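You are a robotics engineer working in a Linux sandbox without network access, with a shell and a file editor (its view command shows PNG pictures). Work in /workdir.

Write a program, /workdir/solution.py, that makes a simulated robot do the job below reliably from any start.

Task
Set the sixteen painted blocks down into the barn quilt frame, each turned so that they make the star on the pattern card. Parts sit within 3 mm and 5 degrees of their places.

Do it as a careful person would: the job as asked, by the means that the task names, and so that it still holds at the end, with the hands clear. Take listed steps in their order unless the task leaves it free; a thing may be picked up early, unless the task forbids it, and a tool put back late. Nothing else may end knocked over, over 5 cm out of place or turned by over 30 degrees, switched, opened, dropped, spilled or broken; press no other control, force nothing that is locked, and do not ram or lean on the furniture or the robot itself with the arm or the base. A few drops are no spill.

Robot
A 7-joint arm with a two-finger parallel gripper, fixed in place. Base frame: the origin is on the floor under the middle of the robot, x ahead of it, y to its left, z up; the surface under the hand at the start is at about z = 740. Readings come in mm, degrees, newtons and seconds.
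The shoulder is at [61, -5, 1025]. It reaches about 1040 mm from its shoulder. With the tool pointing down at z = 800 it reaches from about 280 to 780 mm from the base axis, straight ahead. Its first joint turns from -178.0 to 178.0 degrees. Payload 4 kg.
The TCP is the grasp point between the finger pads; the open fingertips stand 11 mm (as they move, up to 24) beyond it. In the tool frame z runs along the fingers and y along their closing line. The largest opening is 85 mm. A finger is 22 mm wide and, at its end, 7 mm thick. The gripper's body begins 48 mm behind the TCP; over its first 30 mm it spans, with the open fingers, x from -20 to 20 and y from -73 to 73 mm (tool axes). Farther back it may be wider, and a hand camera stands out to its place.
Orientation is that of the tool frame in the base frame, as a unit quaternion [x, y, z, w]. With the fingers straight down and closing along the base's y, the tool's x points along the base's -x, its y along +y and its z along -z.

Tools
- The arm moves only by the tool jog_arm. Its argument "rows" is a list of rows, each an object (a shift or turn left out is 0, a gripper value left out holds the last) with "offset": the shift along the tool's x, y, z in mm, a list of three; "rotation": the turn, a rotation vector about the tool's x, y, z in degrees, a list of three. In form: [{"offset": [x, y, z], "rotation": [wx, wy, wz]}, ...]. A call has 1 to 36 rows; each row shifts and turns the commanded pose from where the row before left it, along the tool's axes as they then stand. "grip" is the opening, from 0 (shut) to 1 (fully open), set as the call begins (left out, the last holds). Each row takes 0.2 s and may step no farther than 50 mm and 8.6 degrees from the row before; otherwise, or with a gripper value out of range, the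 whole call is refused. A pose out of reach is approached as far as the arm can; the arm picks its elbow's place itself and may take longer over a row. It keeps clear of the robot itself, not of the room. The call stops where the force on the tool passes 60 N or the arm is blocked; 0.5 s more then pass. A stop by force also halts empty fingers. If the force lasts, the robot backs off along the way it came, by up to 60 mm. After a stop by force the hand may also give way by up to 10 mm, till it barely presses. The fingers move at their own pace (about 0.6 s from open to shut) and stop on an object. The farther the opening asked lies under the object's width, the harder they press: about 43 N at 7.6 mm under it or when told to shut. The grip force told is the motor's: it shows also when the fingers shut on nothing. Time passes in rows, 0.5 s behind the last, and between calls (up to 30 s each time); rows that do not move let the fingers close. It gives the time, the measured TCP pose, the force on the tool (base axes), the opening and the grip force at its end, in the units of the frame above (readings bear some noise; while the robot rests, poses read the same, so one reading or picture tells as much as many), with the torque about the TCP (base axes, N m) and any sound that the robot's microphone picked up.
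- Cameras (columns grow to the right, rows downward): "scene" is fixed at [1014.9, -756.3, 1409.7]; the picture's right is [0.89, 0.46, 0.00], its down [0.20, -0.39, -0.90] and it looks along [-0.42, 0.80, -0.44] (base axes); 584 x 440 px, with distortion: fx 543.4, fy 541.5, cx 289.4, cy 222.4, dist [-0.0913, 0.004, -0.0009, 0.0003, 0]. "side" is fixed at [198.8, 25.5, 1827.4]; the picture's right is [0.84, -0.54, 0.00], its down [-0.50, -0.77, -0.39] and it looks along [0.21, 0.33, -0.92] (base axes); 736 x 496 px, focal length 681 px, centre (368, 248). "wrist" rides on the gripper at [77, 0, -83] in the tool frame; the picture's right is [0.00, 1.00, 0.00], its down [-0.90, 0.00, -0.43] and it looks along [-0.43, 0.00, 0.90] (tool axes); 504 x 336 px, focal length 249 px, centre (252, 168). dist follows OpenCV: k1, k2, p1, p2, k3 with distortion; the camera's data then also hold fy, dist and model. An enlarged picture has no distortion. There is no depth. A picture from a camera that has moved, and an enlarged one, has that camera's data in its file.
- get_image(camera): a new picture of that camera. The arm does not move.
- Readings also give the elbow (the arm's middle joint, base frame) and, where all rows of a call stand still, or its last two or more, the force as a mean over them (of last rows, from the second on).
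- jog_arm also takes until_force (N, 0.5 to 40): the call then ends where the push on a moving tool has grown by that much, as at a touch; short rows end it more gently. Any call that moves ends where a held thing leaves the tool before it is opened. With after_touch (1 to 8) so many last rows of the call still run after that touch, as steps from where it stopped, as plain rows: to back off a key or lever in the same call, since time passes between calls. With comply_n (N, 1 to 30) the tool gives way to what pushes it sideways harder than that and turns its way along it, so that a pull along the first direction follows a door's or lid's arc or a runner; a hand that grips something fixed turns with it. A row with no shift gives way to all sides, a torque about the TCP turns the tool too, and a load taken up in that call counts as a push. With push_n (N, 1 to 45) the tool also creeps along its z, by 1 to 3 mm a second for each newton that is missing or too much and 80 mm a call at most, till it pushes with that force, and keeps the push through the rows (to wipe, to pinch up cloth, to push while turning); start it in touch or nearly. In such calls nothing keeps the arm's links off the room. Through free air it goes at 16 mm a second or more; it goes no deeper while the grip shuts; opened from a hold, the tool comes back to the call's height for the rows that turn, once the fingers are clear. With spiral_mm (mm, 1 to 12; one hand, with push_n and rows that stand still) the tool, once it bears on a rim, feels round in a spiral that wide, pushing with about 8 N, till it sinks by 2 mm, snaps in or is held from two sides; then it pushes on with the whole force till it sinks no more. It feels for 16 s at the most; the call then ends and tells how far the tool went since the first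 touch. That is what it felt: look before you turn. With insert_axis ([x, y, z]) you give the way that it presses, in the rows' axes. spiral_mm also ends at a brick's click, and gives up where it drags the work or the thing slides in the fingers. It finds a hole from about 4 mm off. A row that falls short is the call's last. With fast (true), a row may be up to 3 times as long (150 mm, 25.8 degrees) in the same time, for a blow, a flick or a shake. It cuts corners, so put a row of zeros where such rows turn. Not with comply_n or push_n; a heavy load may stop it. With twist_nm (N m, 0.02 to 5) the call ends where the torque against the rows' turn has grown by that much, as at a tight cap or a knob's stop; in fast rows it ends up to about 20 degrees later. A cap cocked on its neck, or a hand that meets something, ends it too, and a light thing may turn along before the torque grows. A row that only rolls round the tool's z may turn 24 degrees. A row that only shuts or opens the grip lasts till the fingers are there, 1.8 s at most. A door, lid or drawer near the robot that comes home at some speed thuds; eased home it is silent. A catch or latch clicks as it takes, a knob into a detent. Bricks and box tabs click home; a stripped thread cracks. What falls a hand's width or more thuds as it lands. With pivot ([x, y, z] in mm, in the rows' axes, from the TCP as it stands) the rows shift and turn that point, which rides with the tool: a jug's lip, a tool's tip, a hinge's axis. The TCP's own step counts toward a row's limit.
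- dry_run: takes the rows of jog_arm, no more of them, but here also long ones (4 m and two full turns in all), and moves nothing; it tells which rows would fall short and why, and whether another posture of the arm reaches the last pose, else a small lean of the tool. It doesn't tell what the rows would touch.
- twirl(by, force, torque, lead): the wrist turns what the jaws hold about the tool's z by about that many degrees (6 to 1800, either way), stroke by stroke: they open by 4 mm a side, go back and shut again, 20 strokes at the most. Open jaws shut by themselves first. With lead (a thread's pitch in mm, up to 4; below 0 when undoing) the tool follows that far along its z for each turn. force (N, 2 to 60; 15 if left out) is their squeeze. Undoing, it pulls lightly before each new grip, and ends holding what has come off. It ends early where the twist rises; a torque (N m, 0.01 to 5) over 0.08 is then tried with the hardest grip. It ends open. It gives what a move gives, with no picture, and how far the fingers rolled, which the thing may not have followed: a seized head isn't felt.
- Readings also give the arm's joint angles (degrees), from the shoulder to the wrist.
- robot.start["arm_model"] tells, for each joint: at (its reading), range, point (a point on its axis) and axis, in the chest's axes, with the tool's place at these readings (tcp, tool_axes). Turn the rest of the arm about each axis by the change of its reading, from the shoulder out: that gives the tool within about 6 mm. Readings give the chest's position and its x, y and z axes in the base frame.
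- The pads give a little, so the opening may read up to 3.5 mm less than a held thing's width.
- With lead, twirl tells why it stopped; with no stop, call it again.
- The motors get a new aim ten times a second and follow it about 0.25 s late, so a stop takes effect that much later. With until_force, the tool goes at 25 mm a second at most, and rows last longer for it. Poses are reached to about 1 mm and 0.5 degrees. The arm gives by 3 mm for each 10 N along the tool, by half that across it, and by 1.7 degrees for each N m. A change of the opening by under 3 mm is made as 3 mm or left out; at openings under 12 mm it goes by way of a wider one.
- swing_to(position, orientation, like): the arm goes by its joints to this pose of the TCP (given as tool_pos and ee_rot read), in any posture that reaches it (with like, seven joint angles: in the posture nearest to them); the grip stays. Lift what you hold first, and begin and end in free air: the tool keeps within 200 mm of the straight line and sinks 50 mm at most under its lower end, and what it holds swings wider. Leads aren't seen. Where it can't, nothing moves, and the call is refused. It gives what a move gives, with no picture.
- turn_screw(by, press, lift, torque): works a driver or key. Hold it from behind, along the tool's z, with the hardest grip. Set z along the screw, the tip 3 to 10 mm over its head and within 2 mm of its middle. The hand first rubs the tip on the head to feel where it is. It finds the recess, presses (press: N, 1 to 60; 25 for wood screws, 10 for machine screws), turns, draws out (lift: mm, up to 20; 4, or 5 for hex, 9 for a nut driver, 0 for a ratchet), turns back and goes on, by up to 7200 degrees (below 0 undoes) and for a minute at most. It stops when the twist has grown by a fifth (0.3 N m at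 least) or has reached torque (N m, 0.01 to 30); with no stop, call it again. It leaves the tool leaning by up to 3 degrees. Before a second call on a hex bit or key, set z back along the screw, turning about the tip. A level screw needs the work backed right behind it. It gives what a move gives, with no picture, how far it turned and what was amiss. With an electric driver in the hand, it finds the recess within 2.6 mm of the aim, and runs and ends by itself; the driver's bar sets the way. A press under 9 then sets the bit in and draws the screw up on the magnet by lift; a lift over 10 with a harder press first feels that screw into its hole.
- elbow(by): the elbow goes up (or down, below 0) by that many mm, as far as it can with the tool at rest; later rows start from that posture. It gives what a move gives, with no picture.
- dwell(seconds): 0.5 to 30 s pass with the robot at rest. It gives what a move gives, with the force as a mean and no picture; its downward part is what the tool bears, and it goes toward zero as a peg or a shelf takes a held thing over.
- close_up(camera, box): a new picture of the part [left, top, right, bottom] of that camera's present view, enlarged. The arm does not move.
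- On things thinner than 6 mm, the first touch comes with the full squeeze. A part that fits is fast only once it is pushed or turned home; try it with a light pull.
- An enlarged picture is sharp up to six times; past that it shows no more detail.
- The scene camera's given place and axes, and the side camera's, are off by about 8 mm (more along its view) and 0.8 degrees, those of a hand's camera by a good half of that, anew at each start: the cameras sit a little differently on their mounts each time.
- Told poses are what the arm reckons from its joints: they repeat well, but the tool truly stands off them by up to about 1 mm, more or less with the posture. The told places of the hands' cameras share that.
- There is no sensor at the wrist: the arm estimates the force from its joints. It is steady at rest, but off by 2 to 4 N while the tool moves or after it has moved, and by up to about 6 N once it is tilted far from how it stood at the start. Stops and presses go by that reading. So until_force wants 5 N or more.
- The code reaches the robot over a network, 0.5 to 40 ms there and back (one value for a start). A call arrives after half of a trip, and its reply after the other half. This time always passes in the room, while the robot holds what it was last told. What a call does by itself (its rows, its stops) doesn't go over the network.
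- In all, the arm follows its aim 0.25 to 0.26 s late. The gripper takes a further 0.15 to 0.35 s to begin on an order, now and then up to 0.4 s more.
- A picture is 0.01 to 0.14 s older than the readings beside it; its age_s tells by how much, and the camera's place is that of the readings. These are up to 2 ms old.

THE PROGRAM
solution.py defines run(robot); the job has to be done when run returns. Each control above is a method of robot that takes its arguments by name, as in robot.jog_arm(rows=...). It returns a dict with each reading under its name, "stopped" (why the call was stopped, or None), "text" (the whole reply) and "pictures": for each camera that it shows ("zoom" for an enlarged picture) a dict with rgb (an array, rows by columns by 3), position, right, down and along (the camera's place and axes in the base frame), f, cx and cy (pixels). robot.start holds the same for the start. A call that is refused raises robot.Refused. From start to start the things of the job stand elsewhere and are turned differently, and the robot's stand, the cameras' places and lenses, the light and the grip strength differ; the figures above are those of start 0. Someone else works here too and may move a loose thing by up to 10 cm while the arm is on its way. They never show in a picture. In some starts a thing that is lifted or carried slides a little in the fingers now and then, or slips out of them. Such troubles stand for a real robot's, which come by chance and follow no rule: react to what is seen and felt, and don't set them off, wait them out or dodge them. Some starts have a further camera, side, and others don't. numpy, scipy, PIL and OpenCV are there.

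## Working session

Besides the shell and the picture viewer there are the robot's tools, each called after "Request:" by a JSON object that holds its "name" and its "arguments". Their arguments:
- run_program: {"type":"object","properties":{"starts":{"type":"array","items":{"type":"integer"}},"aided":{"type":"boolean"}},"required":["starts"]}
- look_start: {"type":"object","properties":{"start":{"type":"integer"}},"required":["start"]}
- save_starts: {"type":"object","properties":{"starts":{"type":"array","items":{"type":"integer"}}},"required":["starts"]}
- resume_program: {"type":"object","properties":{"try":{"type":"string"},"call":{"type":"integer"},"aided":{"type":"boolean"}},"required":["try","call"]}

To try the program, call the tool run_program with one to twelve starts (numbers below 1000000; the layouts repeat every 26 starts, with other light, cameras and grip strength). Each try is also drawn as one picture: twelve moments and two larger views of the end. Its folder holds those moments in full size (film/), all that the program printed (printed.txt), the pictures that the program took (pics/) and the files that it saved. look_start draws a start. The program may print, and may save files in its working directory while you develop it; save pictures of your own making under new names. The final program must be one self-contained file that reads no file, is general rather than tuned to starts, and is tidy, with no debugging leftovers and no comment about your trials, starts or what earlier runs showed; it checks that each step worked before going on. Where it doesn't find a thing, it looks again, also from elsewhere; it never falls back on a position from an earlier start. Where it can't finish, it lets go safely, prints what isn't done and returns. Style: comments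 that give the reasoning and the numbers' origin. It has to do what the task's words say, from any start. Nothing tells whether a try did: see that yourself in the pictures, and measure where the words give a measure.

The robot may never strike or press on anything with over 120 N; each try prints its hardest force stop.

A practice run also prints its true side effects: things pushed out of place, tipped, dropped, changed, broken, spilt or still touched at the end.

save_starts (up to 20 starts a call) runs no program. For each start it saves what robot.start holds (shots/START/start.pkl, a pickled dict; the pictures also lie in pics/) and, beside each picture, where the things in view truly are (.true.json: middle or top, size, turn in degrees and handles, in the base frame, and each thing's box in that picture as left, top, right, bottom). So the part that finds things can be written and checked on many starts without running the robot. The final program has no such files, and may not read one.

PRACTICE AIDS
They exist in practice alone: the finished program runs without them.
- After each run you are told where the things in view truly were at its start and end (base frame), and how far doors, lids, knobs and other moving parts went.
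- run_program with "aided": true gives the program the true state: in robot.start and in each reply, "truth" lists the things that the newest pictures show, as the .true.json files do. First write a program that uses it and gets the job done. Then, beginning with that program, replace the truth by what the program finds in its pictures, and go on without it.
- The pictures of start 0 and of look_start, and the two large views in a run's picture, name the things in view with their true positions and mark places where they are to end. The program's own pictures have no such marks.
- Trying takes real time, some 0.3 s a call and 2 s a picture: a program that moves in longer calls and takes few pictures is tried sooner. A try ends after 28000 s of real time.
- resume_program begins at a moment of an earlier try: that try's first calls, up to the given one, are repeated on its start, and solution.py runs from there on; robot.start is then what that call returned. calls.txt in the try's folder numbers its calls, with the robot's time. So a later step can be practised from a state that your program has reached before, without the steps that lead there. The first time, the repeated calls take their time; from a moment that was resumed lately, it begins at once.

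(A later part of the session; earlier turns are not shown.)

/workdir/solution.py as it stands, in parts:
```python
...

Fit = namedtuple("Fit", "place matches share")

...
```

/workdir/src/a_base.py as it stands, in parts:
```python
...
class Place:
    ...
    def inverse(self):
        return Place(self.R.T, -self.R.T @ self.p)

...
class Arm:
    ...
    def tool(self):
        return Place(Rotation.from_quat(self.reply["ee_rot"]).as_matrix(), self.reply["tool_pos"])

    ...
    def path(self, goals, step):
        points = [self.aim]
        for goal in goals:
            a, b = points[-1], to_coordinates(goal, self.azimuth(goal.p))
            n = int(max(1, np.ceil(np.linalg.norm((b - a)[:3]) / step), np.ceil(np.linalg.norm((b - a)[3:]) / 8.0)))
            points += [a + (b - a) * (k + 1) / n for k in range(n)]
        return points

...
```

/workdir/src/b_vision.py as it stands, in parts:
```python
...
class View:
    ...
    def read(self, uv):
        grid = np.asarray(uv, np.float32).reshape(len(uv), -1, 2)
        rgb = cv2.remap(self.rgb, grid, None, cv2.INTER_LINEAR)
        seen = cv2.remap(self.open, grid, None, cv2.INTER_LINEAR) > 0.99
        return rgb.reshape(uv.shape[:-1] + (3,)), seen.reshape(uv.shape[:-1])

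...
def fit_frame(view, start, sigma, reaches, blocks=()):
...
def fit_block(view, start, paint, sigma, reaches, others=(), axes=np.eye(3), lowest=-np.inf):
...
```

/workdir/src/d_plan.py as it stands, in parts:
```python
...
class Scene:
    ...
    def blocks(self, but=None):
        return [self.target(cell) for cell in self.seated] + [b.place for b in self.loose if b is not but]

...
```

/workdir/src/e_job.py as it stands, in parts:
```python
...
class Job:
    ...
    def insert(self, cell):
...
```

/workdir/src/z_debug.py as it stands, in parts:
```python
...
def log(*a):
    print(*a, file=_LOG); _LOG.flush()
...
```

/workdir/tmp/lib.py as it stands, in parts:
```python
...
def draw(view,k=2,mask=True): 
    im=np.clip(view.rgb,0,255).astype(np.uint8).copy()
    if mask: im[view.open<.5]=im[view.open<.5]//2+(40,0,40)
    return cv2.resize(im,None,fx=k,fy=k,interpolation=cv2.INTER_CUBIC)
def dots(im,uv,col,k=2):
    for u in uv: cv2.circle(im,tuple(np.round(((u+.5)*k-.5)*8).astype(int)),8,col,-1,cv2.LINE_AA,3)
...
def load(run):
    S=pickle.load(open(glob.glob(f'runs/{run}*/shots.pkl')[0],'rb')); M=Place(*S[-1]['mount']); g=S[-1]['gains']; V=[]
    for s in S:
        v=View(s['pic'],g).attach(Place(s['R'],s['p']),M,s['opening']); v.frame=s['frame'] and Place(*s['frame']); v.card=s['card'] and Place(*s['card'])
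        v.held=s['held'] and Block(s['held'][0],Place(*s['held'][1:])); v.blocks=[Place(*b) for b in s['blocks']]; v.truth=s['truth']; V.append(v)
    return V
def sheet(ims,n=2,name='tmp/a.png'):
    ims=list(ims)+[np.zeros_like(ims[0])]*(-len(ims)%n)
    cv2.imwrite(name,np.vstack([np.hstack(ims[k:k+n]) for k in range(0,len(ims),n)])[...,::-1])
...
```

```bash
cd /workdir && cat > tmp/t14.py <<'EOF'
import sys; sys.path.insert(0,'tmp')
exec(open('tmp/lib.py').read())
V=load('009_start14'); ims=[]
for k in (61,62,69,72):
    v=V[k]; im=draw(v,3,False)
    if v.held:
        f=fit_block(v,v.tool*v.held.place,v.held.paint,(4,1,5,1,6,1),(12,6,3,2),axes=v.tool.R); print(k,f.share)
        if f.matches: dots(im,f.matches[1],(0,255,255),3)
        ff=fit_frame(v,v.frame,(3,3,1,.2,.2,1),(6,3,2),v.blocks+[f.place]); dots(im,ff.matches[1],(255,0,255),3)
    ims.append(im[200:800,380:1130])
sheet(ims,2)
EOF
python tmp/t14.py
```

```text
61 0.7297383427715332
62 0.7121836611255
69 0.7693383601775562
```

View /workdir/tmp/a.png

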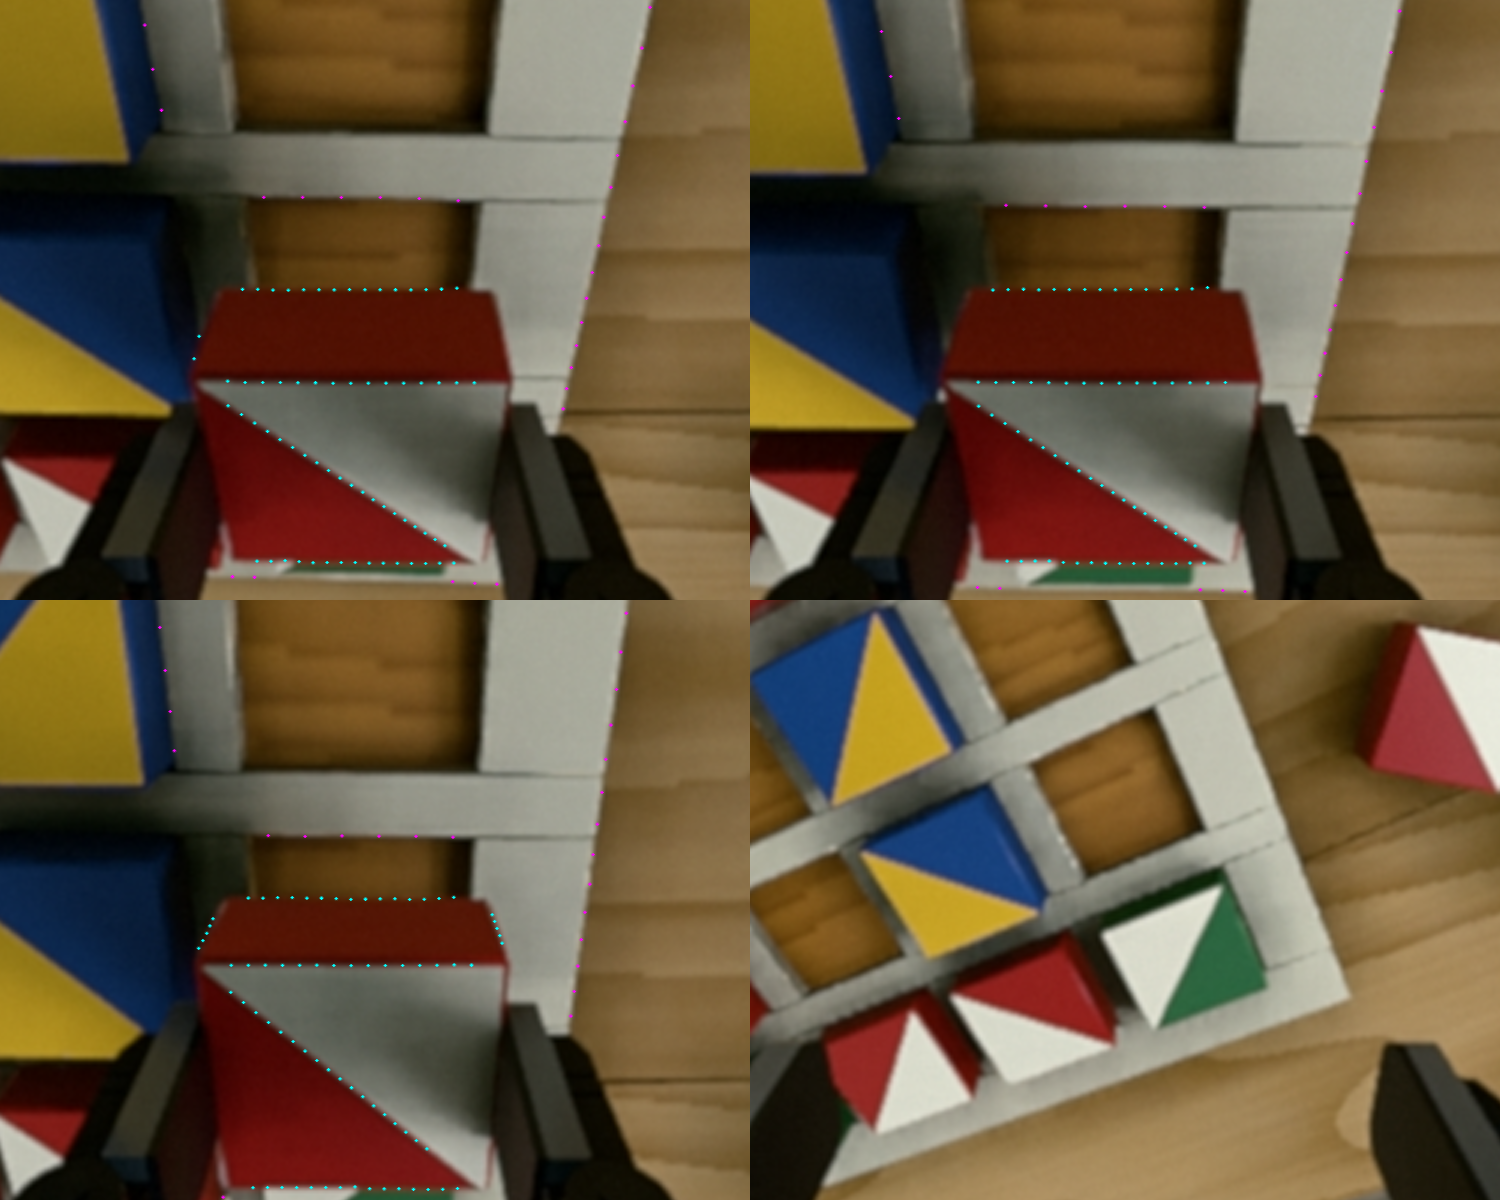

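```bash
cd /workdir && cat > tmp/t15.py <<'EOF'
import sys; sys.path.insert(0,'tmp')
exec(open('tmp/lib.py').read())
for run in ('008_start13','009_start0','009_start5','009_start8','009_start14'):
    V=load(run); R={0:[],1:[]}
    for k,v in enumerate(V):
        if not v.held or V[k-1].held: continue
        for mode in (0,1):
            if mode: v.open[:]=1
            f=fit_block(v,v.tool*v.held.place,v.held.paint,(4,1,5,1,6,1),(12,6,3,2),axes=v.tool.R)
            h=v.tool.inverse()*f.place
            rv=Rotation.from_matrix(h.R@v.held.place.R.T).as_rotvec(degrees=True)
            R[mode].append([*(h.p-v.held.place.p),*rv,h.p[1],f.share])
    for mode in (0,1):
        a=np.array(R[mode]); med=np.median(a,0); print(run,mode,len(a),'med',med,'mad',1.48*np.median(abs(a-med),0)[:7])
EOF
python tmp/t15.py
```

```text
008_start13 0 17 med [ 0.14 -0.01 -0.73  0.03  0.02 -0.06  0.12  0.72] mad [0.16 0.42 0.19 0.21 0.5  0.13 0.09]
008_start13 1 17 med [ 0.13  0.05 -0.77  0.06  0.05 -0.05  0.11  0.6 ] mad [0.22 0.29 0.17 0.18 0.55 0.16 0.05]
009_start0 0 16 med [-0.08 -0.18 -0.27  0.01  0.15 -0.1  -0.01  0.73] mad [0.29 0.33 0.23 0.14 0.28 0.11 0.15]
009_start0 1 16 med [-0.1  -0.15 -0.24  0.06  0.09 -0.07 -0.02  0.6 ] mad [0.23 0.29 0.21 0.16 0.22 0.09 0.1 ]
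009_start5 0 16 med [-0.01 -0.08 -0.39 -0.01  0.29  0.04  0.06  0.75] mad [0.35 0.37 0.57 0.18 0.45 0.2  0.11]
009_start5 1 16 med [-0.01 -0.08 -0.43 -0.06  0.24  0.04  0.09  0.62] mad [0.28 0.31 0.56 0.1  0.57 0.22 0.1 ]
009_start8 0 15 med [-0.36  0.11  0.97 -0.04  0.55  0.08  0.03  0.78] mad [0.62 0.46 0.4  0.25 0.56 0.35 0.19]
009_start8 1 15 med [-0.32  0.12  0.84 -0.01  0.21  0.03  0.07  0.6 ] mad [0.62 0.44 0.37 0.22 0.66 0.27 0.11]
009_start14 0 17 med [-0.46 -0.03  0.23 -0.05  0.33  0.06 -0.11  0.71] mad [0.29 0.72 0.71 0.41 0.89 0.28 0.54]
009_start14 1 17 med [-0.28 -0.14 -0.09 -0.05  0.37  0.07 -0.13  0.54] mad [0.42 0.44 0.75 0.56 0.86 0.16 0.11]
```

```bash
cd /workdir && python -c "
import pickle
s=pickle.load(open('shots/0/start.pkl','rb')); m=s['arm_model']
for k in m: print(k, m[k])
print([k for k in s])
"; grep -h -o "stopped[^;]*;[^\n]*" runs/*/dev.txt | sed -E 's/[0-9]+/N/g' | sort | uniq -c | sort -rn | head; cat runs/009_start5/calls.txt | head -5 | cut -c1-200
```

```text
at [11.87, 31.31, -28.49, 80.49, 15.13, 71.99, 138.44]
range [[-175.0, 175.0], [-126.0, 126.0], [-175.0, 175.0], [2.0, 145.0], [-175.0, 175.0], [-117.0, 117.0], [-175.0, 175.0]]
point [[60.0, 0.0, -128.4], [61.1, -5.3, 0.0], [169.4, 11.0, 179.7], [272.7, 38.4, 361.1], [417.4, 174.8, 298.2], [492.7, 241.7, 265.4], [492.6, 241.8, 97.9]]
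axis [[0.0, 0.0, 1.0], [-0.2057, 0.9786, 0.0], [-0.5086, -0.1069, -0.8543], [-0.5796, 0.7762, 0.2479], [-0.712, -0.6304, 0.3093], [-0.663, 0.7486, -0.0002], [-0.0001, 0.0002, 1.0]]
slides [False, False, False, False, False, False, False]
tcp [492.6, 241.7, -44.1]
tool_axes [[-1.0, 0.0005, -0.0001], [0.0005, 1.0, -0.0002], [0.0001, -0.0002, -1.0]]
['stopped', 'text', 't', 'tool_pos', 'ee_rot', 'ft_force', 'wrist_torque', 'gripper_width', 'grip_force', 'joint angles', 'elbow', 'chest position', 'chest axes', 'pictures', 'arm_model']
      3 stopped in row N: the held thing left the tool; the comma
      1 stopped in row N: the force on the tool changed by as much as was asked; the comma
1 1.3 s jog_arm
2 8.9 s jog_arm
3 16.4 s swing_to
4 22.6 s swing_to
5 22.6 s get_image
```

```bash
cd /workdir && cp -r src src_v1 && cat > src/a_base.py <<'EOF'
"""Set sixteen painted blocks into the barn quilt frame so that they make the star on the pattern card.

The wrist camera does the measuring: it is calibrated on the frame's lattice, reads the pattern off the card and finds
the blocks. Each block is looked at from close by, gripped across two sides, seen in one picture with its pocket (so
that the camera's own errors cancel), lowered by feel and looked at again. Blocks that are too far off for an upright
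grip, or that have tumbled, are first set down on a free spot of the table. Units are mm, degrees and newtons.
"""
import itertools
from collections import Counter, namedtuple

import cv2
import numpy as np
from scipy import ndimage
from scipy.optimize import least_squares
from scipy.spatial import ConvexHull
from scipy.spatial.transform import Rotation

# The table's height is given in the job's description; the parts' sizes are measured in calibrated wrist pictures.
TABLE_Z = 740.0
PITCH = 60.0                                # from pocket to pocket
POCKET = 47.0                               # a pocket's width: 0.5 mm of play on each side of a block
POCKET_DEPTH = 7.0
FRAME_HALF = 138.0
LATTICE_H = 21.0                            # the lattice's top over the table
BLOCK_HALF = np.array([23.0, 23.0, 11.0])
BLOCK_WIDTH = 2 * BLOCK_HALF[0]
CHAMFER = 1.0
PAINTS = ("red", "green", "blue")           # a block's body; half of its top is cream, or yellow on blue
CELLS = list(itertools.product(range(4), range(4)))     # row (from the top of the picture), column (from its left)
UP = np.array([0.0, 0.0, 1.0])


# ---------------------------------------------------------------------------------------------------------- geometry

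def heading(deg):
    return np.array([np.cos(np.radians(deg)), np.sin(np.radians(deg)), 0.0])


def bearing(v):
    return float(np.degrees(np.arctan2(v[1], v[0])))


def wrap(deg, period=360.0):
    return (deg + period / 2) % period - period / 2


def turn(rotvec):
    return Rotation.from_rotvec(rotvec, degrees=True).as_matrix()


def apart(a, b):
    """Distance as seen from above."""
    return float(np.hypot(a[0] - b[0], a[1] - b[1]))


def at_height(p, z):
    return np.array([p[0], p[1], z])


def lattice_points(x, y, z):
    """All combinations of the given coordinates, such as the corners of a box."""
    return np.array(list(itertools.product(x, y, z)), float)


def level_grid(centre, radius, z, step):
    g = np.arange(-radius, radius + step / 2, step)
    x, y = np.meshgrid(centre[0] + g, centre[1] + g)
    return np.stack([x, y, np.full_like(x, z)], -1)


def cell_centre(cell):
    """In the axes of the frame or the card: x to the top of the picture, y to its left."""
    return np.array([(1.5 - cell[0]) * PITCH, (1.5 - cell[1]) * PITCH, 0.0])


class Place:
    """A rigid pose. Calling it takes points from its own axes to the outer ones; a * b chains two."""

    def __init__(self, R, p):
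        self.R, self.p = np.array(R, float), np.array(p, float)

    @staticmethod
    def level(p, yaw):
        return Place(turn([0, 0, yaw]), p)

    def __call__(self, points):
        return np.asarray(points, float) @ self.R.T + self.p

    def local(self, points):
        return (np.asarray(points, float) - self.p) @ self.R

    def __mul__(self, other):
        return Place(self.R @ other.R, self(other.p))

    def inverse(self):
        return Place(self.R.T, -self.R.T @ self.p)

    def shifted(self, by):
        return Place(self.R, self.p + by)

    def nudged(self, delta, axes=np.eye(3)):
        """Shifted by delta[:3] and turned about its own origin by delta[3:], both along the given axes."""
        return Place(turn(axes @ delta[3:]) @ self.R, self.p + axes @ delta[:3])

    def gap(self, other):
        """The distance and the angle to another place."""
        angle = Rotation.from_matrix(self.R.T @ other.R).magnitude()
        return float(np.linalg.norm(self.p - other.p)), float(np.degrees(angle))

    @property
    def yaw(self):
        return bearing(self.R[:, 0])

    @property
    def tilt(self):
        return float(np.degrees(np.arccos(np.clip(self.R[2, 2], -1, 1))))


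# A block's own z stands on its painted face, and the light half of that face is where x + y > 0.
Block = namedtuple("Block", "paint place")
BLOCK_CORNERS = np.vstack([lattice_points(*[(-h, h) for h in BLOCK_HALF - CHAMFER + CHAMFER * e]) for e in np.eye(3)])


def underside(block):
    """The height of the lowest corner of a block at that place."""
    return float(block(BLOCK_CORNERS)[:, 2].min())


# --------------------------------------------------------------------------------------------------------------- arm

# From robot.start["arm_model"]: the two long links, and the wrist's centre behind the TCP.
UPPER_ARM, FOREARM, WRIST_BACK = 420.0, 314.0, 309.0
# Shoulder to wrist's centre, and the wrist's bend: a little inside what the elbow (2..145) and joint 6 (117) allow.
REACH = (255.0, 729.0)
WRIST_BEND = 112.0


def fingertip(opening):
    """How far the fingertips stand beyond the TCP. They swing on 57 mm links: 11 mm when open, 24 mm when shut."""
    return np.sqrt(57.0 ** 2 - (opening / 2 - 5) ** 2) - 32.0


def tool_at(position, yaw, lean=0.0):
    """The tool pointing down, its camera towards yaw; with lean > 0 the fingers point that way too."""
    return Place(turn([0, 0, yaw]) @ turn([0, -lean, 0]) @ np.diag([1.0, -1.0, -1.0]), position)


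def to_place(q):
    return Place(turn([q[4], q[5], 0.0]) @ tool_at(q[:3], q[3]).R, q[:3])


def to_coordinates(tool, near_yaw):
    """Position, yaw and lean vector. Paths are straight in these, so the wrist never winds past its last stop."""
    axis = np.cross(-UP, tool.R[:, 2])
    sine = np.linalg.norm(axis)
    lean = axis * np.degrees(np.arctan2(sine, -tool.R[2, 2])) / max(sine, 1e-9)
    yaw = bearing(turn(-lean) @ tool.R[:, 0])
    return np.array([*tool.p, near_yaw + wrap(yaw - near_yaw), lean[0], lean[1]])


class Arm:
    """Moves to poses in the base frame. jog_arm's rows start from the commanded pose, so `aim` keeps track of it."""

    def __init__(self, robot):
        self.robot = robot
        self.shoulder = np.add(robot.start["chest position"], [*robot.start["arm_model"]["point"][0][:2], 0.0])
        self.take_over(robot.start)

    def take_over(self, reply):
        """Go on from the measured pose, as the robot itself does after a stop."""
        self.reply = reply
        self.aim = to_coordinates(self.tool, self.azimuth(self.tool.p) + reply["joint angles"][6])

    @property
    def tool(self):
        return Place(Rotation.from_quat(self.reply["ee_rot"]).as_matrix(), self.reply["tool_pos"])

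    @property
    def opening(self):
        return float(np.clip(self.reply["gripper_width"], 0, 85))

    def azimuth(self, p):
        return bearing(p - self.shoulder)

    def roll(self, tool):
        """The tool's yaw from "camera outwards", which is about what the last joint reads."""
        return wrap(to_coordinates(tool, 0)[3] - self.azimuth(tool.p))

    def stretch(self, tool):
        return float(np.linalg.norm(tool((0, 0, -WRIST_BACK)) - self.shoulder))

    def upright_posture(self, tool):
        """The joint angles for a pose with the elbow straight up, where the links are farthest from the room."""
        wrist = tool((0, 0, -WRIST_BACK)) - self.shoulder
        d = np.clip(np.linalg.norm(wrist), *REACH)
        spread = np.arccos((UPPER_ARM ** 2 + d ** 2 - FOREARM ** 2) / (2 * UPPER_ARM * d))
        j2 = np.degrees(np.arctan2(np.hypot(*wrist[:2]), wrist[2]) - spread)
        j4 = np.degrees(np.arccos((d ** 2 - UPPER_ARM ** 2 - FOREARM ** 2) / (2 * UPPER_ARM * FOREARM)))
        forearm = turn([0, 0, bearing(wrist)]) @ turn([0, j2 + j4, 0])
        hand = forearm.T @ tool.R
        a, b, c = bearing(hand[:, 2]), Place(hand, tool.p).tilt, bearing((hand[2, 0], -hand[2, 1]))
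        if abs(a) > 90:
            a, b, c = a + 180, -b, c + 180
        return np.array([bearing(wrist), j2, 0.0, j4, wrap(-a), b, wrap(-c)])

    def reaches(self, tool):
        return REACH[0] < self.stretch(tool) < REACH[1] and abs(self.upright_posture(tool)[5]) < WRIST_BEND

    def twisted(self):
        """Jogs let the elbow wander; far from upright, joints run into their limits."""
        return np.abs(self.reply["joint angles"] - self.upright_posture(self.tool))[[0, 2, 4]].max() > 50

    def swing(self, goal):
        """A move by the joints that ends in the upright posture; only for use high over the table."""
        try:
            self.take_over(self.robot.swing_to(position=goal.p.tolist(), like=self.upright_posture(goal).tolist(),
                                               orientation=Rotation.from_matrix(goal.R).as_quat().tolist()))
        except self.robot.Refused:
            self.move(goal)

    def path(self, goals, step):
        """Coordinates from the present aim through the goals, within a row's limits of 50 mm and 8.6 degrees."""
        points = [self.aim]
        for goal in goals:
            a, b = points[-1], to_coordinates(goal, self.azimuth(goal.p))
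            n = int(np.ceil(max(1, np.linalg.norm((b - a)[:3]) / step, np.linalg.norm((b - a)[3:]) / 8.0)))
            points += [a + (b - a) * (k + 1) / n for k in range(n)]
        return points

    def move(self, *goals, step=40.0, rest=0, opening=None, **options):
        """Go through the goals, step mm a row, then stand for `rest` rows. Tells whether the tool got there."""
        if opening is not None:
            options["grip"] = opening / 85
        points = self.path(goals + goals[-1:] * rest, step)
        for k in range(0, len(points) - 1, 36):
            part = [to_place(q) for q in points[k:k + 37]]
            steps = [a.inverse() * b for a, b in zip(part, part[1:])]
            rows = [{"offset": s.p.tolist(), "rotation": Rotation.from_matrix(s.R).as_rotvec(degrees=True).tolist()}
                    for s in steps]
            self.reply = self.robot.jog_arm(rows=rows, **options)
            self.aim = points[k + len(rows)]
            miss = to_coordinates(self.tool, self.aim[3]) - self.aim
            short, in_free_air = np.abs(miss).max() > 5, "until_force" not in options
            if self.reply["stopped"] or (short and in_free_air):
                self.take_over(self.reply)
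            elif in_free_air:
                # What is left is partly sag, which stays, and partly lag, which doesn't: so only part of it is booked.
                self.aim = self.aim + 0.4 * miss
            if self.reply["stopped"] or short:
                return False
        return True

    def trim(self, goal):
        """Poses are reached to about 1 mm; repeating the move brings that within a pocket's play."""
        for _ in range(3):
            if apart(self.tool.p, goal.p) < 0.4 and self.tool.gap(goal)[1] < 0.4:
                break
            self.move(goal, rest=2)

    def feel_down(self):
        """From a touch on a rim, feel round for the hole with a light push."""
        down = self.tool.R.T @ -UP
        self.take_over(self.robot.jog_arm(rows=[{}], push_n=8, spiral_mm=3, insert_axis=down.tolist()))

    def grip(self, opening):
        self.reply = self.robot.jog_arm(rows=[{}], grip=opening / 85)
EOF
cat > src/b_vision.py <<'EOF'


# ---------------------------------------------------------------------------------------------------------- pictures

def paint_share(rgb, paint):
    """0..1: how surely a colour is that paint. Ratios, so that light and shade don't matter.

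    Wood is reddish too, but its green lies well above its blue, which the red paint's doesn't. The offsets are what
    grey, wood and cream reach with noise; 0.14 beyond them is below what the paints reach in shade.
    """
    r, g, b = np.moveaxis(rgb, -1, 0)
    if paint == "red":
        lead = (r - g - 1.2 * np.abs(g - b)) / (r + 25) - 0.08
    elif paint == "green":
        lead = 1.5 * (g - np.maximum(r, b)) / (g + 25) - 0.04
    else:
        lead = (b - np.maximum(r, g)) / (b + 25) - 0.04
    return np.clip(lead / 0.14, 0, 1)


def whiteness(rgb):
    """About 0.8 for white and cream, under 0.5 for wood and paint."""
    return (rgb.min(-1) + 1) / (rgb.max(-1) + 20)


def sample(image, uv):
    """An image's values between its pixels; 0 outside."""
    values = cv2.remap(image, np.asarray(uv, np.float32).reshape(len(uv), -1, 2), None, cv2.INTER_LINEAR)
    return values.reshape(uv.shape[:-1] + image.shape[2:])


def halved(mask):
    """A mask at half its resolution, with soft edges."""
    return cv2.resize(mask.astype(np.float32), None, fx=0.5, fy=0.5, interpolation=cv2.INTER_AREA)


class View:
    """A picture with its camera. `open` is 0 where the fingers or the card hide the table."""

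    def __init__(self, picture, gains=1.0):
        self.rgb = (picture["rgb"] * np.asarray(gains)).astype(np.float32)
        self.camera = Place(np.array([picture[k] for k in ("right", "down", "along")]).T, picture["position"])
        self.focal = np.array([picture["f"], picture.get("fy", picture["f"])])
        self.centre = np.array([picture["cx"], picture["cy"]]) - 0.5    # array indices count from a pixel's middle
        self.dist = picture.get("dist")
        self.open = np.ones(self.rgb.shape[:2], np.float32)
        self.tool = None

    def attach(self, tool, mount, opening):
        """For a wrist picture: use the calibrated mount, and blank the fingers (boxes that cover their outline)."""
        self.tool, self.camera = tool, tool * mount
        half, tip = opening / 2, fingertip(opening)
        for s in (1, -1):
            pad = lattice_points((-11.5, 11.5), (s * half, s * (half + 8)), (tip + 0.5, tip - 38))
            back = lattice_points((-8, 8), (s * (half + 8), s * (half + 13.5)), (tip - 6, tip - 44))
            inner_link = np.vstack([lattice_points((-20, 20), (s * half, s * (half + 13.5)), (tip - 38, tip - 46)),
                                    lattice_points((-20, 20), (s * 5, s * 20), (-68,))])
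            outer_link = np.vstack([lattice_points((-14, 14), (s * (half + 8), s * (half + 31)), (tip - 46,)),
                                    lattice_points((-14, 14), (s * 30, s * 75), (-62,))])
            for part in (pad, back, inner_link, outer_link):
                self.fill(self.open, tool(part), 0.0)
        return self

    def project(self, points, camera=None):
        c = (camera or self.camera).local(points)
        xy = c[..., :2] / np.maximum(c[..., 2:], 1e-3)
        if self.dist is not None:
            k1, k2, p1, p2, k3 = self.dist
            x, y = np.moveaxis(xy, -1, 0)
            r2 = np.minimum(x * x + y * y, 1.5)     # far outside the picture the polynomial would fold back into it
            k = 1 + k1 * r2 + k2 * r2 ** 2 + k3 * r2 ** 3
            xy = np.stack([x * k + 2 * p1 * x * y + p2 * (r2 + 2 * x * x),
                           y * k + p1 * (r2 + 2 * y * y) + 2 * p2 * x * y], -1)
        return np.clip(xy * self.focal + self.centre, -1e4, 1e4)

    def fill(self, image, points, value):
        """Paint the outline of a convex body into an image of the picture's size."""
        ahead = points[self.camera.local(points)[:, 2] > 1]
        if len(ahead):
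            cv2.fillConvexPoly(image, cv2.convexHull(np.round(self.project(ahead)).astype(np.int32)), value)

    def read(self, uv):
        """The colours at picture points, and whether they are in open view."""
        return sample(self.rgb, uv), sample(self.open, uv) > 0.99

    def colours(self, points):
        return self.read(self.project(points))

    def hidden(self, points, blocks, margin=1.0):
        """Whether the line of sight to each point runs through one of these blocks."""
        result, half = np.zeros(len(points), bool), BLOCK_HALF + margin
        for block in blocks:
            eye = block.local(self.camera.p)
            ray = block.local(points) - eye
            ray = np.where(np.abs(ray) < 1e-9, 1e-9, ray)
            t0, t1 = (-half - eye) / ray, (half - eye) / ray
            enter, leave = np.minimum(t0, t1).max(-1), np.maximum(t0, t1).min(-1)
            result |= (enter < leave) & (enter < 1) & (leave > 0)
        return result


def find_edges(view, points, along, inward, member, reach):
    """Search across a model's edges, up to `reach` pixels, for where the colours that `member` accepts end.

    Gives which points found an edge, where that is (to a fraction of a pixel), and the edge's normal in the picture.
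    """
    uv = view.project(points)
    tangent = view.project(points + 0.1 * along) - uv
    tangent /= np.linalg.norm(tangent, axis=1, keepdims=True) + 1e-12
    normal = tangent[:, ::-1] * (1, -1)
    normal *= -np.sign(np.sum((view.project(points + 0.1 * inward) - uv) * normal, 1, keepdims=True))
    t = np.arange(-reach - 2, reach + 2.1, 0.5)
    line = uv[:, None] + t[:, None] * normal[:, None]
    rgb, seen = view.read(line[:, :, None] + np.arange(-1, 2)[:, None] * tangent[:, None, None])
    rgb, seen = rgb.mean(2), seen.all(2)
    # Green weighs most, as it is the sharpest channel. The colour test looks 1.5 pixels to each side, past the blur.
    slope = np.linalg.norm((rgb[:, 2:] - rgb[:, :-2]) * (0.6, 1.0, 0.4), axis=-1)
    inside = member(rgb)
    drop = np.clip(inside[:, 1:-7] - inside[:, 7:-1], 0, 1) * (seen[:, 1:-7] & seen[:, 7:-1])
    strength = slope[:, 3:-3] * drop
    rows, k = np.arange(len(uv)), strength.argmax(1)
    good = (strength[rows, k] > 5) & (drop[rows, k] > 0.35)     # 5 grey levels a pixel is above the grain
    near = k[:, None] + 3 + np.arange(-3, 4)
    weight = slope[rows[:, None], near]
    weight = np.maximum(weight - 0.5 * weight.max(1, keepdims=True), 0) + 1e-9
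    shift = (weight * t[near + 1]).sum(1) / weight.sum(1)
    return good, uv + shift[:, None] * normal, normal


def misfit(view, place, matches, camera=None):
    points, uv, normal = matches
    return np.sum((view.project(place(points), camera) - uv) * normal, 1)


# share: the part of the edges in open view that lie within a pixel of the model. Shaded and pale edges go unfound,
# so a right fit has 0.5 to 0.9 and a wrong one under 0.35.
Fit = namedtuple("Fit", "place matches share")


def fit_place(view, start, edges, sigma, reaches, axes=np.eye(3)):
    """Fit a model's edges to the picture, in rounds of shrinking reach. sigma: how far `start` may be off."""
    delta, sigma = np.zeros(6), np.array(sigma, float)
    for reach in reaches:
        place = start.nudged(delta, axes)
        found, expected = [], 0
        for points, along, inward, member in edges(place):
            if len(points):
                good, uv, normal = find_edges(view, place(points), along @ place.R.T, inward @ place.R.T, member, reach)
                found.append((points[good], uv[good], normal[good]))
                expected += view.colours(place(points))[1].sum()
        matches = [np.concatenate(part) for part in zip(*found)]
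        if not matches or len(matches[0]) < 12:
            return Fit(start, None, 0.0)

        def residuals(d):
            # Cauchy's loss, so that a few foreign edges don't pull.
            r = misfit(view, start.nudged(d, axes), matches) / max(0.4, reach / 4)
            return np.concatenate([0.6 * np.sign(r) * np.sqrt(np.log1p(r ** 2)), d / sigma])

        delta = least_squares(residuals, delta, method="lm", max_nfev=120).x
    place = start.nudged(delta, axes)
    error = np.abs(misfit(view, place, matches))
    return Fit(place, [m[error < 1] for m in matches], np.sum(np.exp(-(error / 0.9) ** 2)) / max(expected, 1))


# --------------------------------------------------------------------------------------------------------- the frame

def lattice_edges():
    """Points on the frame's border and the pockets' rims, each with its edge's direction and the way onto the white."""
    edges = []
    for side in range(4):
        out, along = heading(90 * side), heading(90 * side + 90)
        edges += [(FRAME_HALF * out + s * along, along, -out) for s in np.linspace(-130, 130, 40)]
        edges += [(cell_centre(cell) + POCKET / 2 * out + s * along, along, out)
                  for cell in CELLS for s in np.linspace(-19, 19, 6)]
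    return [np.array(part) for part in zip(*edges)]


LATTICE = lattice_edges()


def fit_frame(view, start, sigma, reaches, blocks=()):
    def white(rgb):
        return np.clip((whiteness(rgb) - 0.45) / 0.3, 0, 1) * np.clip((rgb[..., 1] - 18) / 22, 0, 1)

    def edges(frame):
        # Only edges whose wall faces away from the camera are crisp; at the others white meets shaded white.
        points, along, inward = LATTICE
        keep = np.sum((frame.local(view.camera.p) - points) * inward, 1) > 0
        keep &= ~view.hidden(frame(points + inward), blocks, 0.3)
        return [(points[keep], along[keep], inward[keep], white)]

    return fit_place(view, start, edges, sigma, reaches)


def spot_frame(views, centre, radius):
    """Correlate the lattice with the pictures as laid on its plane. Gives the score (0.4 up is real) and the place."""
    step = 4.0
    grid = level_grid(centre, radius, TABLE_Z + LATTICE_H, step)
    whites = [np.where(seen, whiteness(rgb), 0.45).astype(np.float32)
              for rgb, seen in (view.colours(grid) for view in views)]
    fine = level_grid((0, 0), 221, 0, step / 2)     # holds the frame and a 17 mm strip of table at any turn
    best = (-np.inf, None)
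    for yaw in range(0, 90, 3):
        u, v = np.abs(np.moveaxis(fine @ turn([0, 0, yaw]), -1, 0)[:2])
        edge = np.maximum(u, v)
        pocket = (edge < 2 * PITCH) & (np.maximum(abs(u % PITCH - PITCH / 2), abs(v % PITCH - PITCH / 2)) < POCKET / 2)
        lattice, window = halved((edge < FRAME_HALF) & ~pocket), halved(edge < FRAME_HALF + 17)
        n = window.sum()
        template = (lattice - lattice.sum() / n) * window
        for white in whites:
            spread = cv2.filter2D(white ** 2, -1, window) - cv2.filter2D(white, -1, window) ** 2 / n
            spread = np.maximum(spread, 0) + 0.003 * n      # keeps plain surfaces from scoring by their grain
            score = cv2.filter2D(white, -1, template) / np.sqrt((template ** 2).sum() * spread)
            k = np.unravel_index(score.argmax(), score.shape)
            if score[k] > best[0]:
                best = (float(score[k]), Place.level(grid[k], yaw))
    return best


def fit_mount(sightings, mount, frame):
    """Find the camera's seat on the hand and the frame's place that fit all views. Also gives the worst mean misfit."""
    def unpack(d):
        return mount.nudged(d[:6]), frame.nudged(np.array([*d[6:9], 0, 0, d[9]]))

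    def residuals(d):
        # Each view counts alike, as its errors are mostly the arm's. The mount is off by some 5 mm and 0.5 degrees.
        m, f = unpack(d)
        pixels = [misfit(view, f, matches, view.tool * m) / np.sqrt(len(matches[0])) * 6 for view, matches in sightings]
        return np.concatenate(pixels + [d[:6] / (6, 6, 6, 0.7, 0.7, 0.7)])

    mount, frame = unpack(least_squares(residuals, np.zeros(10), method="lm").x)
    worst = max(np.abs(misfit(view, frame, matches, view.tool * mount)).mean() for view, matches in sightings)
    return mount, frame, worst


# -------------------------------------------------------------------------------------------------------- the blocks

FLAT = BLOCK_HALF[0] - CHAMFER
LIGHT_HALF = np.array([(1, -1, 0), (1, 1, 0), (-1, 1, 0)]) * FLAT + BLOCK_HALF[2] * UP
# Spots for telling the halves' colours, 3 mm or more inside their edges.
LIGHT_SPOTS = np.array([p for p in lattice_points(*[np.linspace(-18, 18, 9)] * 2, BLOCK_HALF[2:]) if p[0] + p[1] > 4])
DARK_SPOTS = LIGHT_SPOTS * (-1, -1, 1)
SPOT_STEP = 2.5


def outline_points(corners):
    """Points along a polygon's sides, clear of its blurred corners, each with its side's direction."""
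    points, along = [], []
    for a, b in zip(corners, np.roll(corners, -1, 0)):
        length = np.linalg.norm(b - a)
        for s in np.arange(4.0, length - 3.5, 2.5):
            points.append(a + (b - a) * s / length)
            along.append((b - a) / length)
    return np.array(points), np.array(along)


def fit_block(view, start, paint, sigma, reaches, others=(), axes=np.eye(3), lowest=-np.inf):
    """Fit a block by its outline and its light triangle, leaving out what is behind others or under `lowest`."""
    def edges(block):
        hull = cv2.convexHull(view.project(block(BLOCK_CORNERS)).astype(np.float32), returnPoints=False)[:, 0]
        shapes = [(BLOCK_CORNERS[hull], lambda c: paint_share(c, paint))]
        rgb, seen = view.colours(block(LIGHT_SPOTS))
        eye = block.local(view.camera.p) - BLOCK_HALF[2] * UP
        if seen.any() and eye[2] > 0.15 * np.linalg.norm(eye):
            light = np.median(rgb[seen], 0)
            tolerance = (np.linalg.norm(light) + 1) / 2.2
            shapes.append((LIGHT_HALF, lambda c: np.clip(1.15 - np.linalg.norm(c - light, axis=-1) / tolerance, 0, 1)))
        for corners, member in shapes:
            points, along = outline_points(corners)
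            keep = (block(points)[:, 2] > lowest) & ~view.hidden(block(points), others)
            yield points[keep], along[keep], corners.mean(0) - points[keep], member

    return fit_place(view, start, edges, sigma, reaches, axes)


def face_score(view, block, paint, others=()):
    """0..1: how well the top at that place shows one half in the paint and the other evenly cream or yellow."""
    halves = []
    for spots in (DARK_SPOTS, LIGHT_SPOTS):
        rgb, seen = view.colours(block(spots))
        seen &= ~view.hidden(block(spots), others)
        if seen.mean() < 0.7:
            return 0.0
        halves.append(rgb[seen])
    dark, light = halves
    level = np.median(light[:, 1])
    if level < 1.15 * np.median(dark[:, 1]):
        return 0.0
    good = (np.abs(light[:, 1] - level) < 0.25 * level) & (paint_share(light, paint) < 0.3)
    good &= (whiteness(light) < 0.62) == (paint == "blue")
    return float(min((paint_share(dark, paint) > 0.2).mean(), good.mean()))


def spot_blocks(view, grid):
    """Rough places of face-up blocks whose tops lie in the grid: a painted triangle next to a bright unpainted one."""
    rgb, seen = view.colours(grid)
    fine = level_grid((0, 0), 33.2, 0, SPOT_STEP / 2)       # holds a top at any turn
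    bright = np.log(rgb[..., 1] + 10) * seen
    yaws = np.arange(0, 360, 10)
    halves = []
    for yaw in yaws:
        u, v = np.moveaxis(fine @ turn([0, 0, yaw]), -1, 0)[:2]
        half = halved((np.maximum(abs(u), abs(v)) < FLAT) & (u + v > 0))
        halves.append(half / half.sum())
    glow = np.array([cv2.filter2D(bright, -1, half) for half in halves])
    spotted = []
    for paint in PAINTS:
        share = paint_share(rgb, paint) * seen
        cover = np.array([cv2.filter2D(share, -1, half) for half in halves])
        opposite = np.roll(cover, len(yaws) // 2, 0)
        score = np.where((opposite > 0.45) & (cover < 0.3), 0.7 * (opposite - cover) + glow, 0)
        best = score.max(0)
        for k in zip(*np.nonzero((best == ndimage.maximum_filter(best, 9)) & (best > 4.5))):
            place = Place.level(grid[k] - BLOCK_HALF[2] * UP, yaws[score[:, k[0], k[1]].argmax()])
            spotted.append((best[k], Block(paint, place)))
    return [block for _, block in sorted(spotted, key=lambda s: -s[0])]


def skin_patches():
    """Patches of about 7.5 mm square all over a block: middles, normals, and how much of each is light."""
    patches = []
    for axis, sign in itertools.product(range(3), (1, -1)):
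        ticks = [(np.arange(n) + 0.5) / n * 2 * half - half for n, half in zip((6, 6, 3), BLOCK_HALF)]
        ticks[axis] = [sign * BLOCK_HALF[axis]]
        patches += [(p, sign * np.eye(3)[axis], np.heaviside(round(p[0] + p[1]), 0.5) * (p[2] == BLOCK_HALF[2]))
                    for p in lattice_points(*ticks)]
    return [np.array(part) for part in zip(*patches)]


SKIN = skin_patches()
PATCH_AREA = 7.5 ** 2
# The eight turns that leave a block's shape as it is and only move its light triangle.
SAME_SHAPE = Rotation.from_euler("xz", list(itertools.product((0, 180), (0, 90, 180, 270))), degrees=True)


def stray_paint(view, paint, known):
    """Per pixel, what a further block would explain (+1) or contradict (-1), with its paint and with its light half."""
    expected = np.zeros_like(view.open)
    for block in sorted(known, key=lambda block: -np.linalg.norm(block.place.p - view.camera.p)):
        view.fill(expected, block.place(1.08 * BLOCK_CORNERS), float(block.paint == paint))     # 2 mm to spare
        if block.place.local(view.camera.p)[2] > BLOCK_HALF[2]:
            view.fill(expected, block.place(LIGHT_SPOTS), 0.0)
    seen = (2 * paint_share(view.rgb, paint) - 1) * view.open
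    return np.dstack([seen * (1 - expected), -seen * expected]).astype(np.float32)


def stray_spots(view, stray, grid):
    """Points of a 5 mm grid where stray paint makes a blob of a block's size: dense over 25 mm, sparse over 125 mm."""
    share = np.maximum(sample(stray, view.project(grid))[..., 0], 0)
    core, around = cv2.blur(share, (5, 5)), cv2.blur(share, (25, 25))
    labels, count = ndimage.label((core > 0.4) & (around < 0.3))
    return [grid[labels == k + 1].mean(0) for k in range(count)]


def fit_tumbled(views, strays, centre, radius):
    """The place, at any tilt, where a block best explains the stray paint of all views; also the mm2 explained.

    Random places round the likeliest point are bred from their best for a dozen rounds, with ever smaller changes.
    """
    grid = np.vstack([level_grid(centre, radius, TABLE_Z + h, 5) for h in (11, 23, 35, 47)])
    heat = sum(sample(cv2.GaussianBlur(stray[..., 0], (0, 0), 8), view.project(grid))
               for view, stray in zip(views, strays))
    seed = grid[np.unravel_index(heat.argmax(), heat.shape)]
    strays = [cv2.GaussianBlur(stray, (0, 0), 2.5) for stray in strays]     # bridges the gaps between the patches
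    middles, normals, light = SKIN
    chance = np.random.default_rng(0)
    turns, centres = Rotation.from_quat(chance.normal(size=(4000, 4))), chance.normal(seed, 6, (4000, 3))
    for spread in np.geomspace(14, 0.7, 12):
        R = turns.as_matrix()
        centres[:, 2] = np.maximum(centres[:, 2], TABLE_Z + np.abs(R[:, 2]) @ BLOCK_HALF)
        points, facing = middles @ R.transpose(0, 2, 1) + centres[:, None], normals @ R.transpose(0, 2, 1)
        gain = 0
        for view, stray in zip(views, strays):
            eye = view.camera.p - points
            size = np.maximum((facing * eye).sum(-1), 0) / np.linalg.norm(eye, axis=-1) ** 3
            worth = (sample(stray, view.project(points)) * np.c_[1 - light, light]).sum(-1)
            gain += (size * worth).sum(1) * PATCH_AREA * np.sum((view.camera.p - seed) ** 2) / len(views)
        order = np.argsort(-gain)
        best = Place(R[order[0]], centres[order[0]]), float(gain[order[0]])
        parents = chance.choice(order[:40], 1000)
        swaps = SAME_SHAPE[chance.integers(8, size=1000) * (chance.random(1000) < 0.3)]
        turns = Rotation.from_rotvec(chance.normal(0, spread, (1000, 3)), degrees=True) * turns[parents] * swaps
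        centres = chance.normal(centres[parents], spread / 3)
    return best
EOF
cat > src/c_card.py <<'EOF'


# ---------------------------------------------------------------------------------------------------------- the card

def printed_triangles(view):
    """Painted triangles with paper on two sides or more. Real blocks fail that, as their painted sides show too."""
    triangles = []
    for paint in PAINTS:
        mask = (paint_share(view.rgb, paint) * view.open > 0.5).astype(np.uint8)
        for contour in cv2.findContours(mask, cv2.RETR_EXTERNAL, cv2.CHAIN_APPROX_NONE)[0]:
            area = cv2.contourArea(contour)
            if area < 50:
                continue
            hull_area, corners = cv2.minEnclosingTriangle(contour.astype(np.float32))
            corners = corners[:, 0].astype(float)
            middles = (corners + np.roll(corners, 1, 0)) / 2
            around, seen = view.read(middles + 0.6 * (middles - corners.mean(0)))
            within = view.read(corners.mean(0, keepdims=True))[0][0]
            paler = around[:, 1].min() > max(1.25 * within[1], 0.6 * around[:, 1].max())
            if area > 0.78 * hull_area and seen.all() and paler and np.sum(whiteness(around) > 0.62) >= 2:
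                triangles.append((paint, corners))
    return triangles


def read_card(view):
    """The card's place (x up its face) and the sixteen blocks as printed, in the card's axes; None if unreadable.

    The print is life-size. Any four triangles are tried as the corner cells, until all cells get one each.
    """
    triangles = printed_triangles(view)
    if not 16 <= len(triangles) <= 22:
        return None
    corners = np.array([c for _, c in triangles], np.float32)
    middles = corners.mean(1)
    centres = np.array([cell_centre(cell)[:2] for cell in CELLS])
    square = np.float32([(1, 1), (1, -1), (-1, -1), (-1, 1)]) * 1.55 * PITCH
    lens = np.array([[view.focal[0], 0, view.centre[0]], [0, view.focal[1], view.centre[1]], [0, 0, 1]])
    for four in itertools.combinations(middles, 4):
        quad = np.float32(sorted(four, key=lambda p: bearing(p - np.mean(four, 0))))
        flat = cv2.perspectiveTransform(corners, cv2.getPerspectiveTransform(quad, np.float32(square)))
        offset = np.abs(flat.mean(1) - centres[:, None]).max(-1)
        if not offset.min(1).max() < 0.3 * PITCH:
            continue
        own = offset.argmin(1)
        dark = np.sign(flat[own] - centres[:, None]).sum(1)     # the far corners cancel; the right angle is left
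        if np.any(np.abs(dark) != 1):
            continue
        printed = np.c_[centres + dark * BLOCK_HALF[0] / 3, np.zeros(16)]       # the triangles' centroids
        _, rotvec, shift = cv2.solvePnP(printed, middles[own].astype(float), lens, None)
        lying = view.camera * Place(cv2.Rodrigues(rotvec)[0], shift[:, 0])
        if np.abs(view.project(lying(printed)) - middles[own]).max() > 2.5:
            continue
        upright = max((Place.level((0, 0, 0), 90 * k) for k in range(4)), key=lambda q: (lying * q).R[2, 0])
        pattern = [Block(triangles[k][0], upright.inverse() * Place.level((*centre, 0), bearing(-corner) - 45))
                   for k, centre, corner in zip(own, centres, dark)]
        return lying * upright, pattern
    return None
EOF
```

```text
(no output)
```

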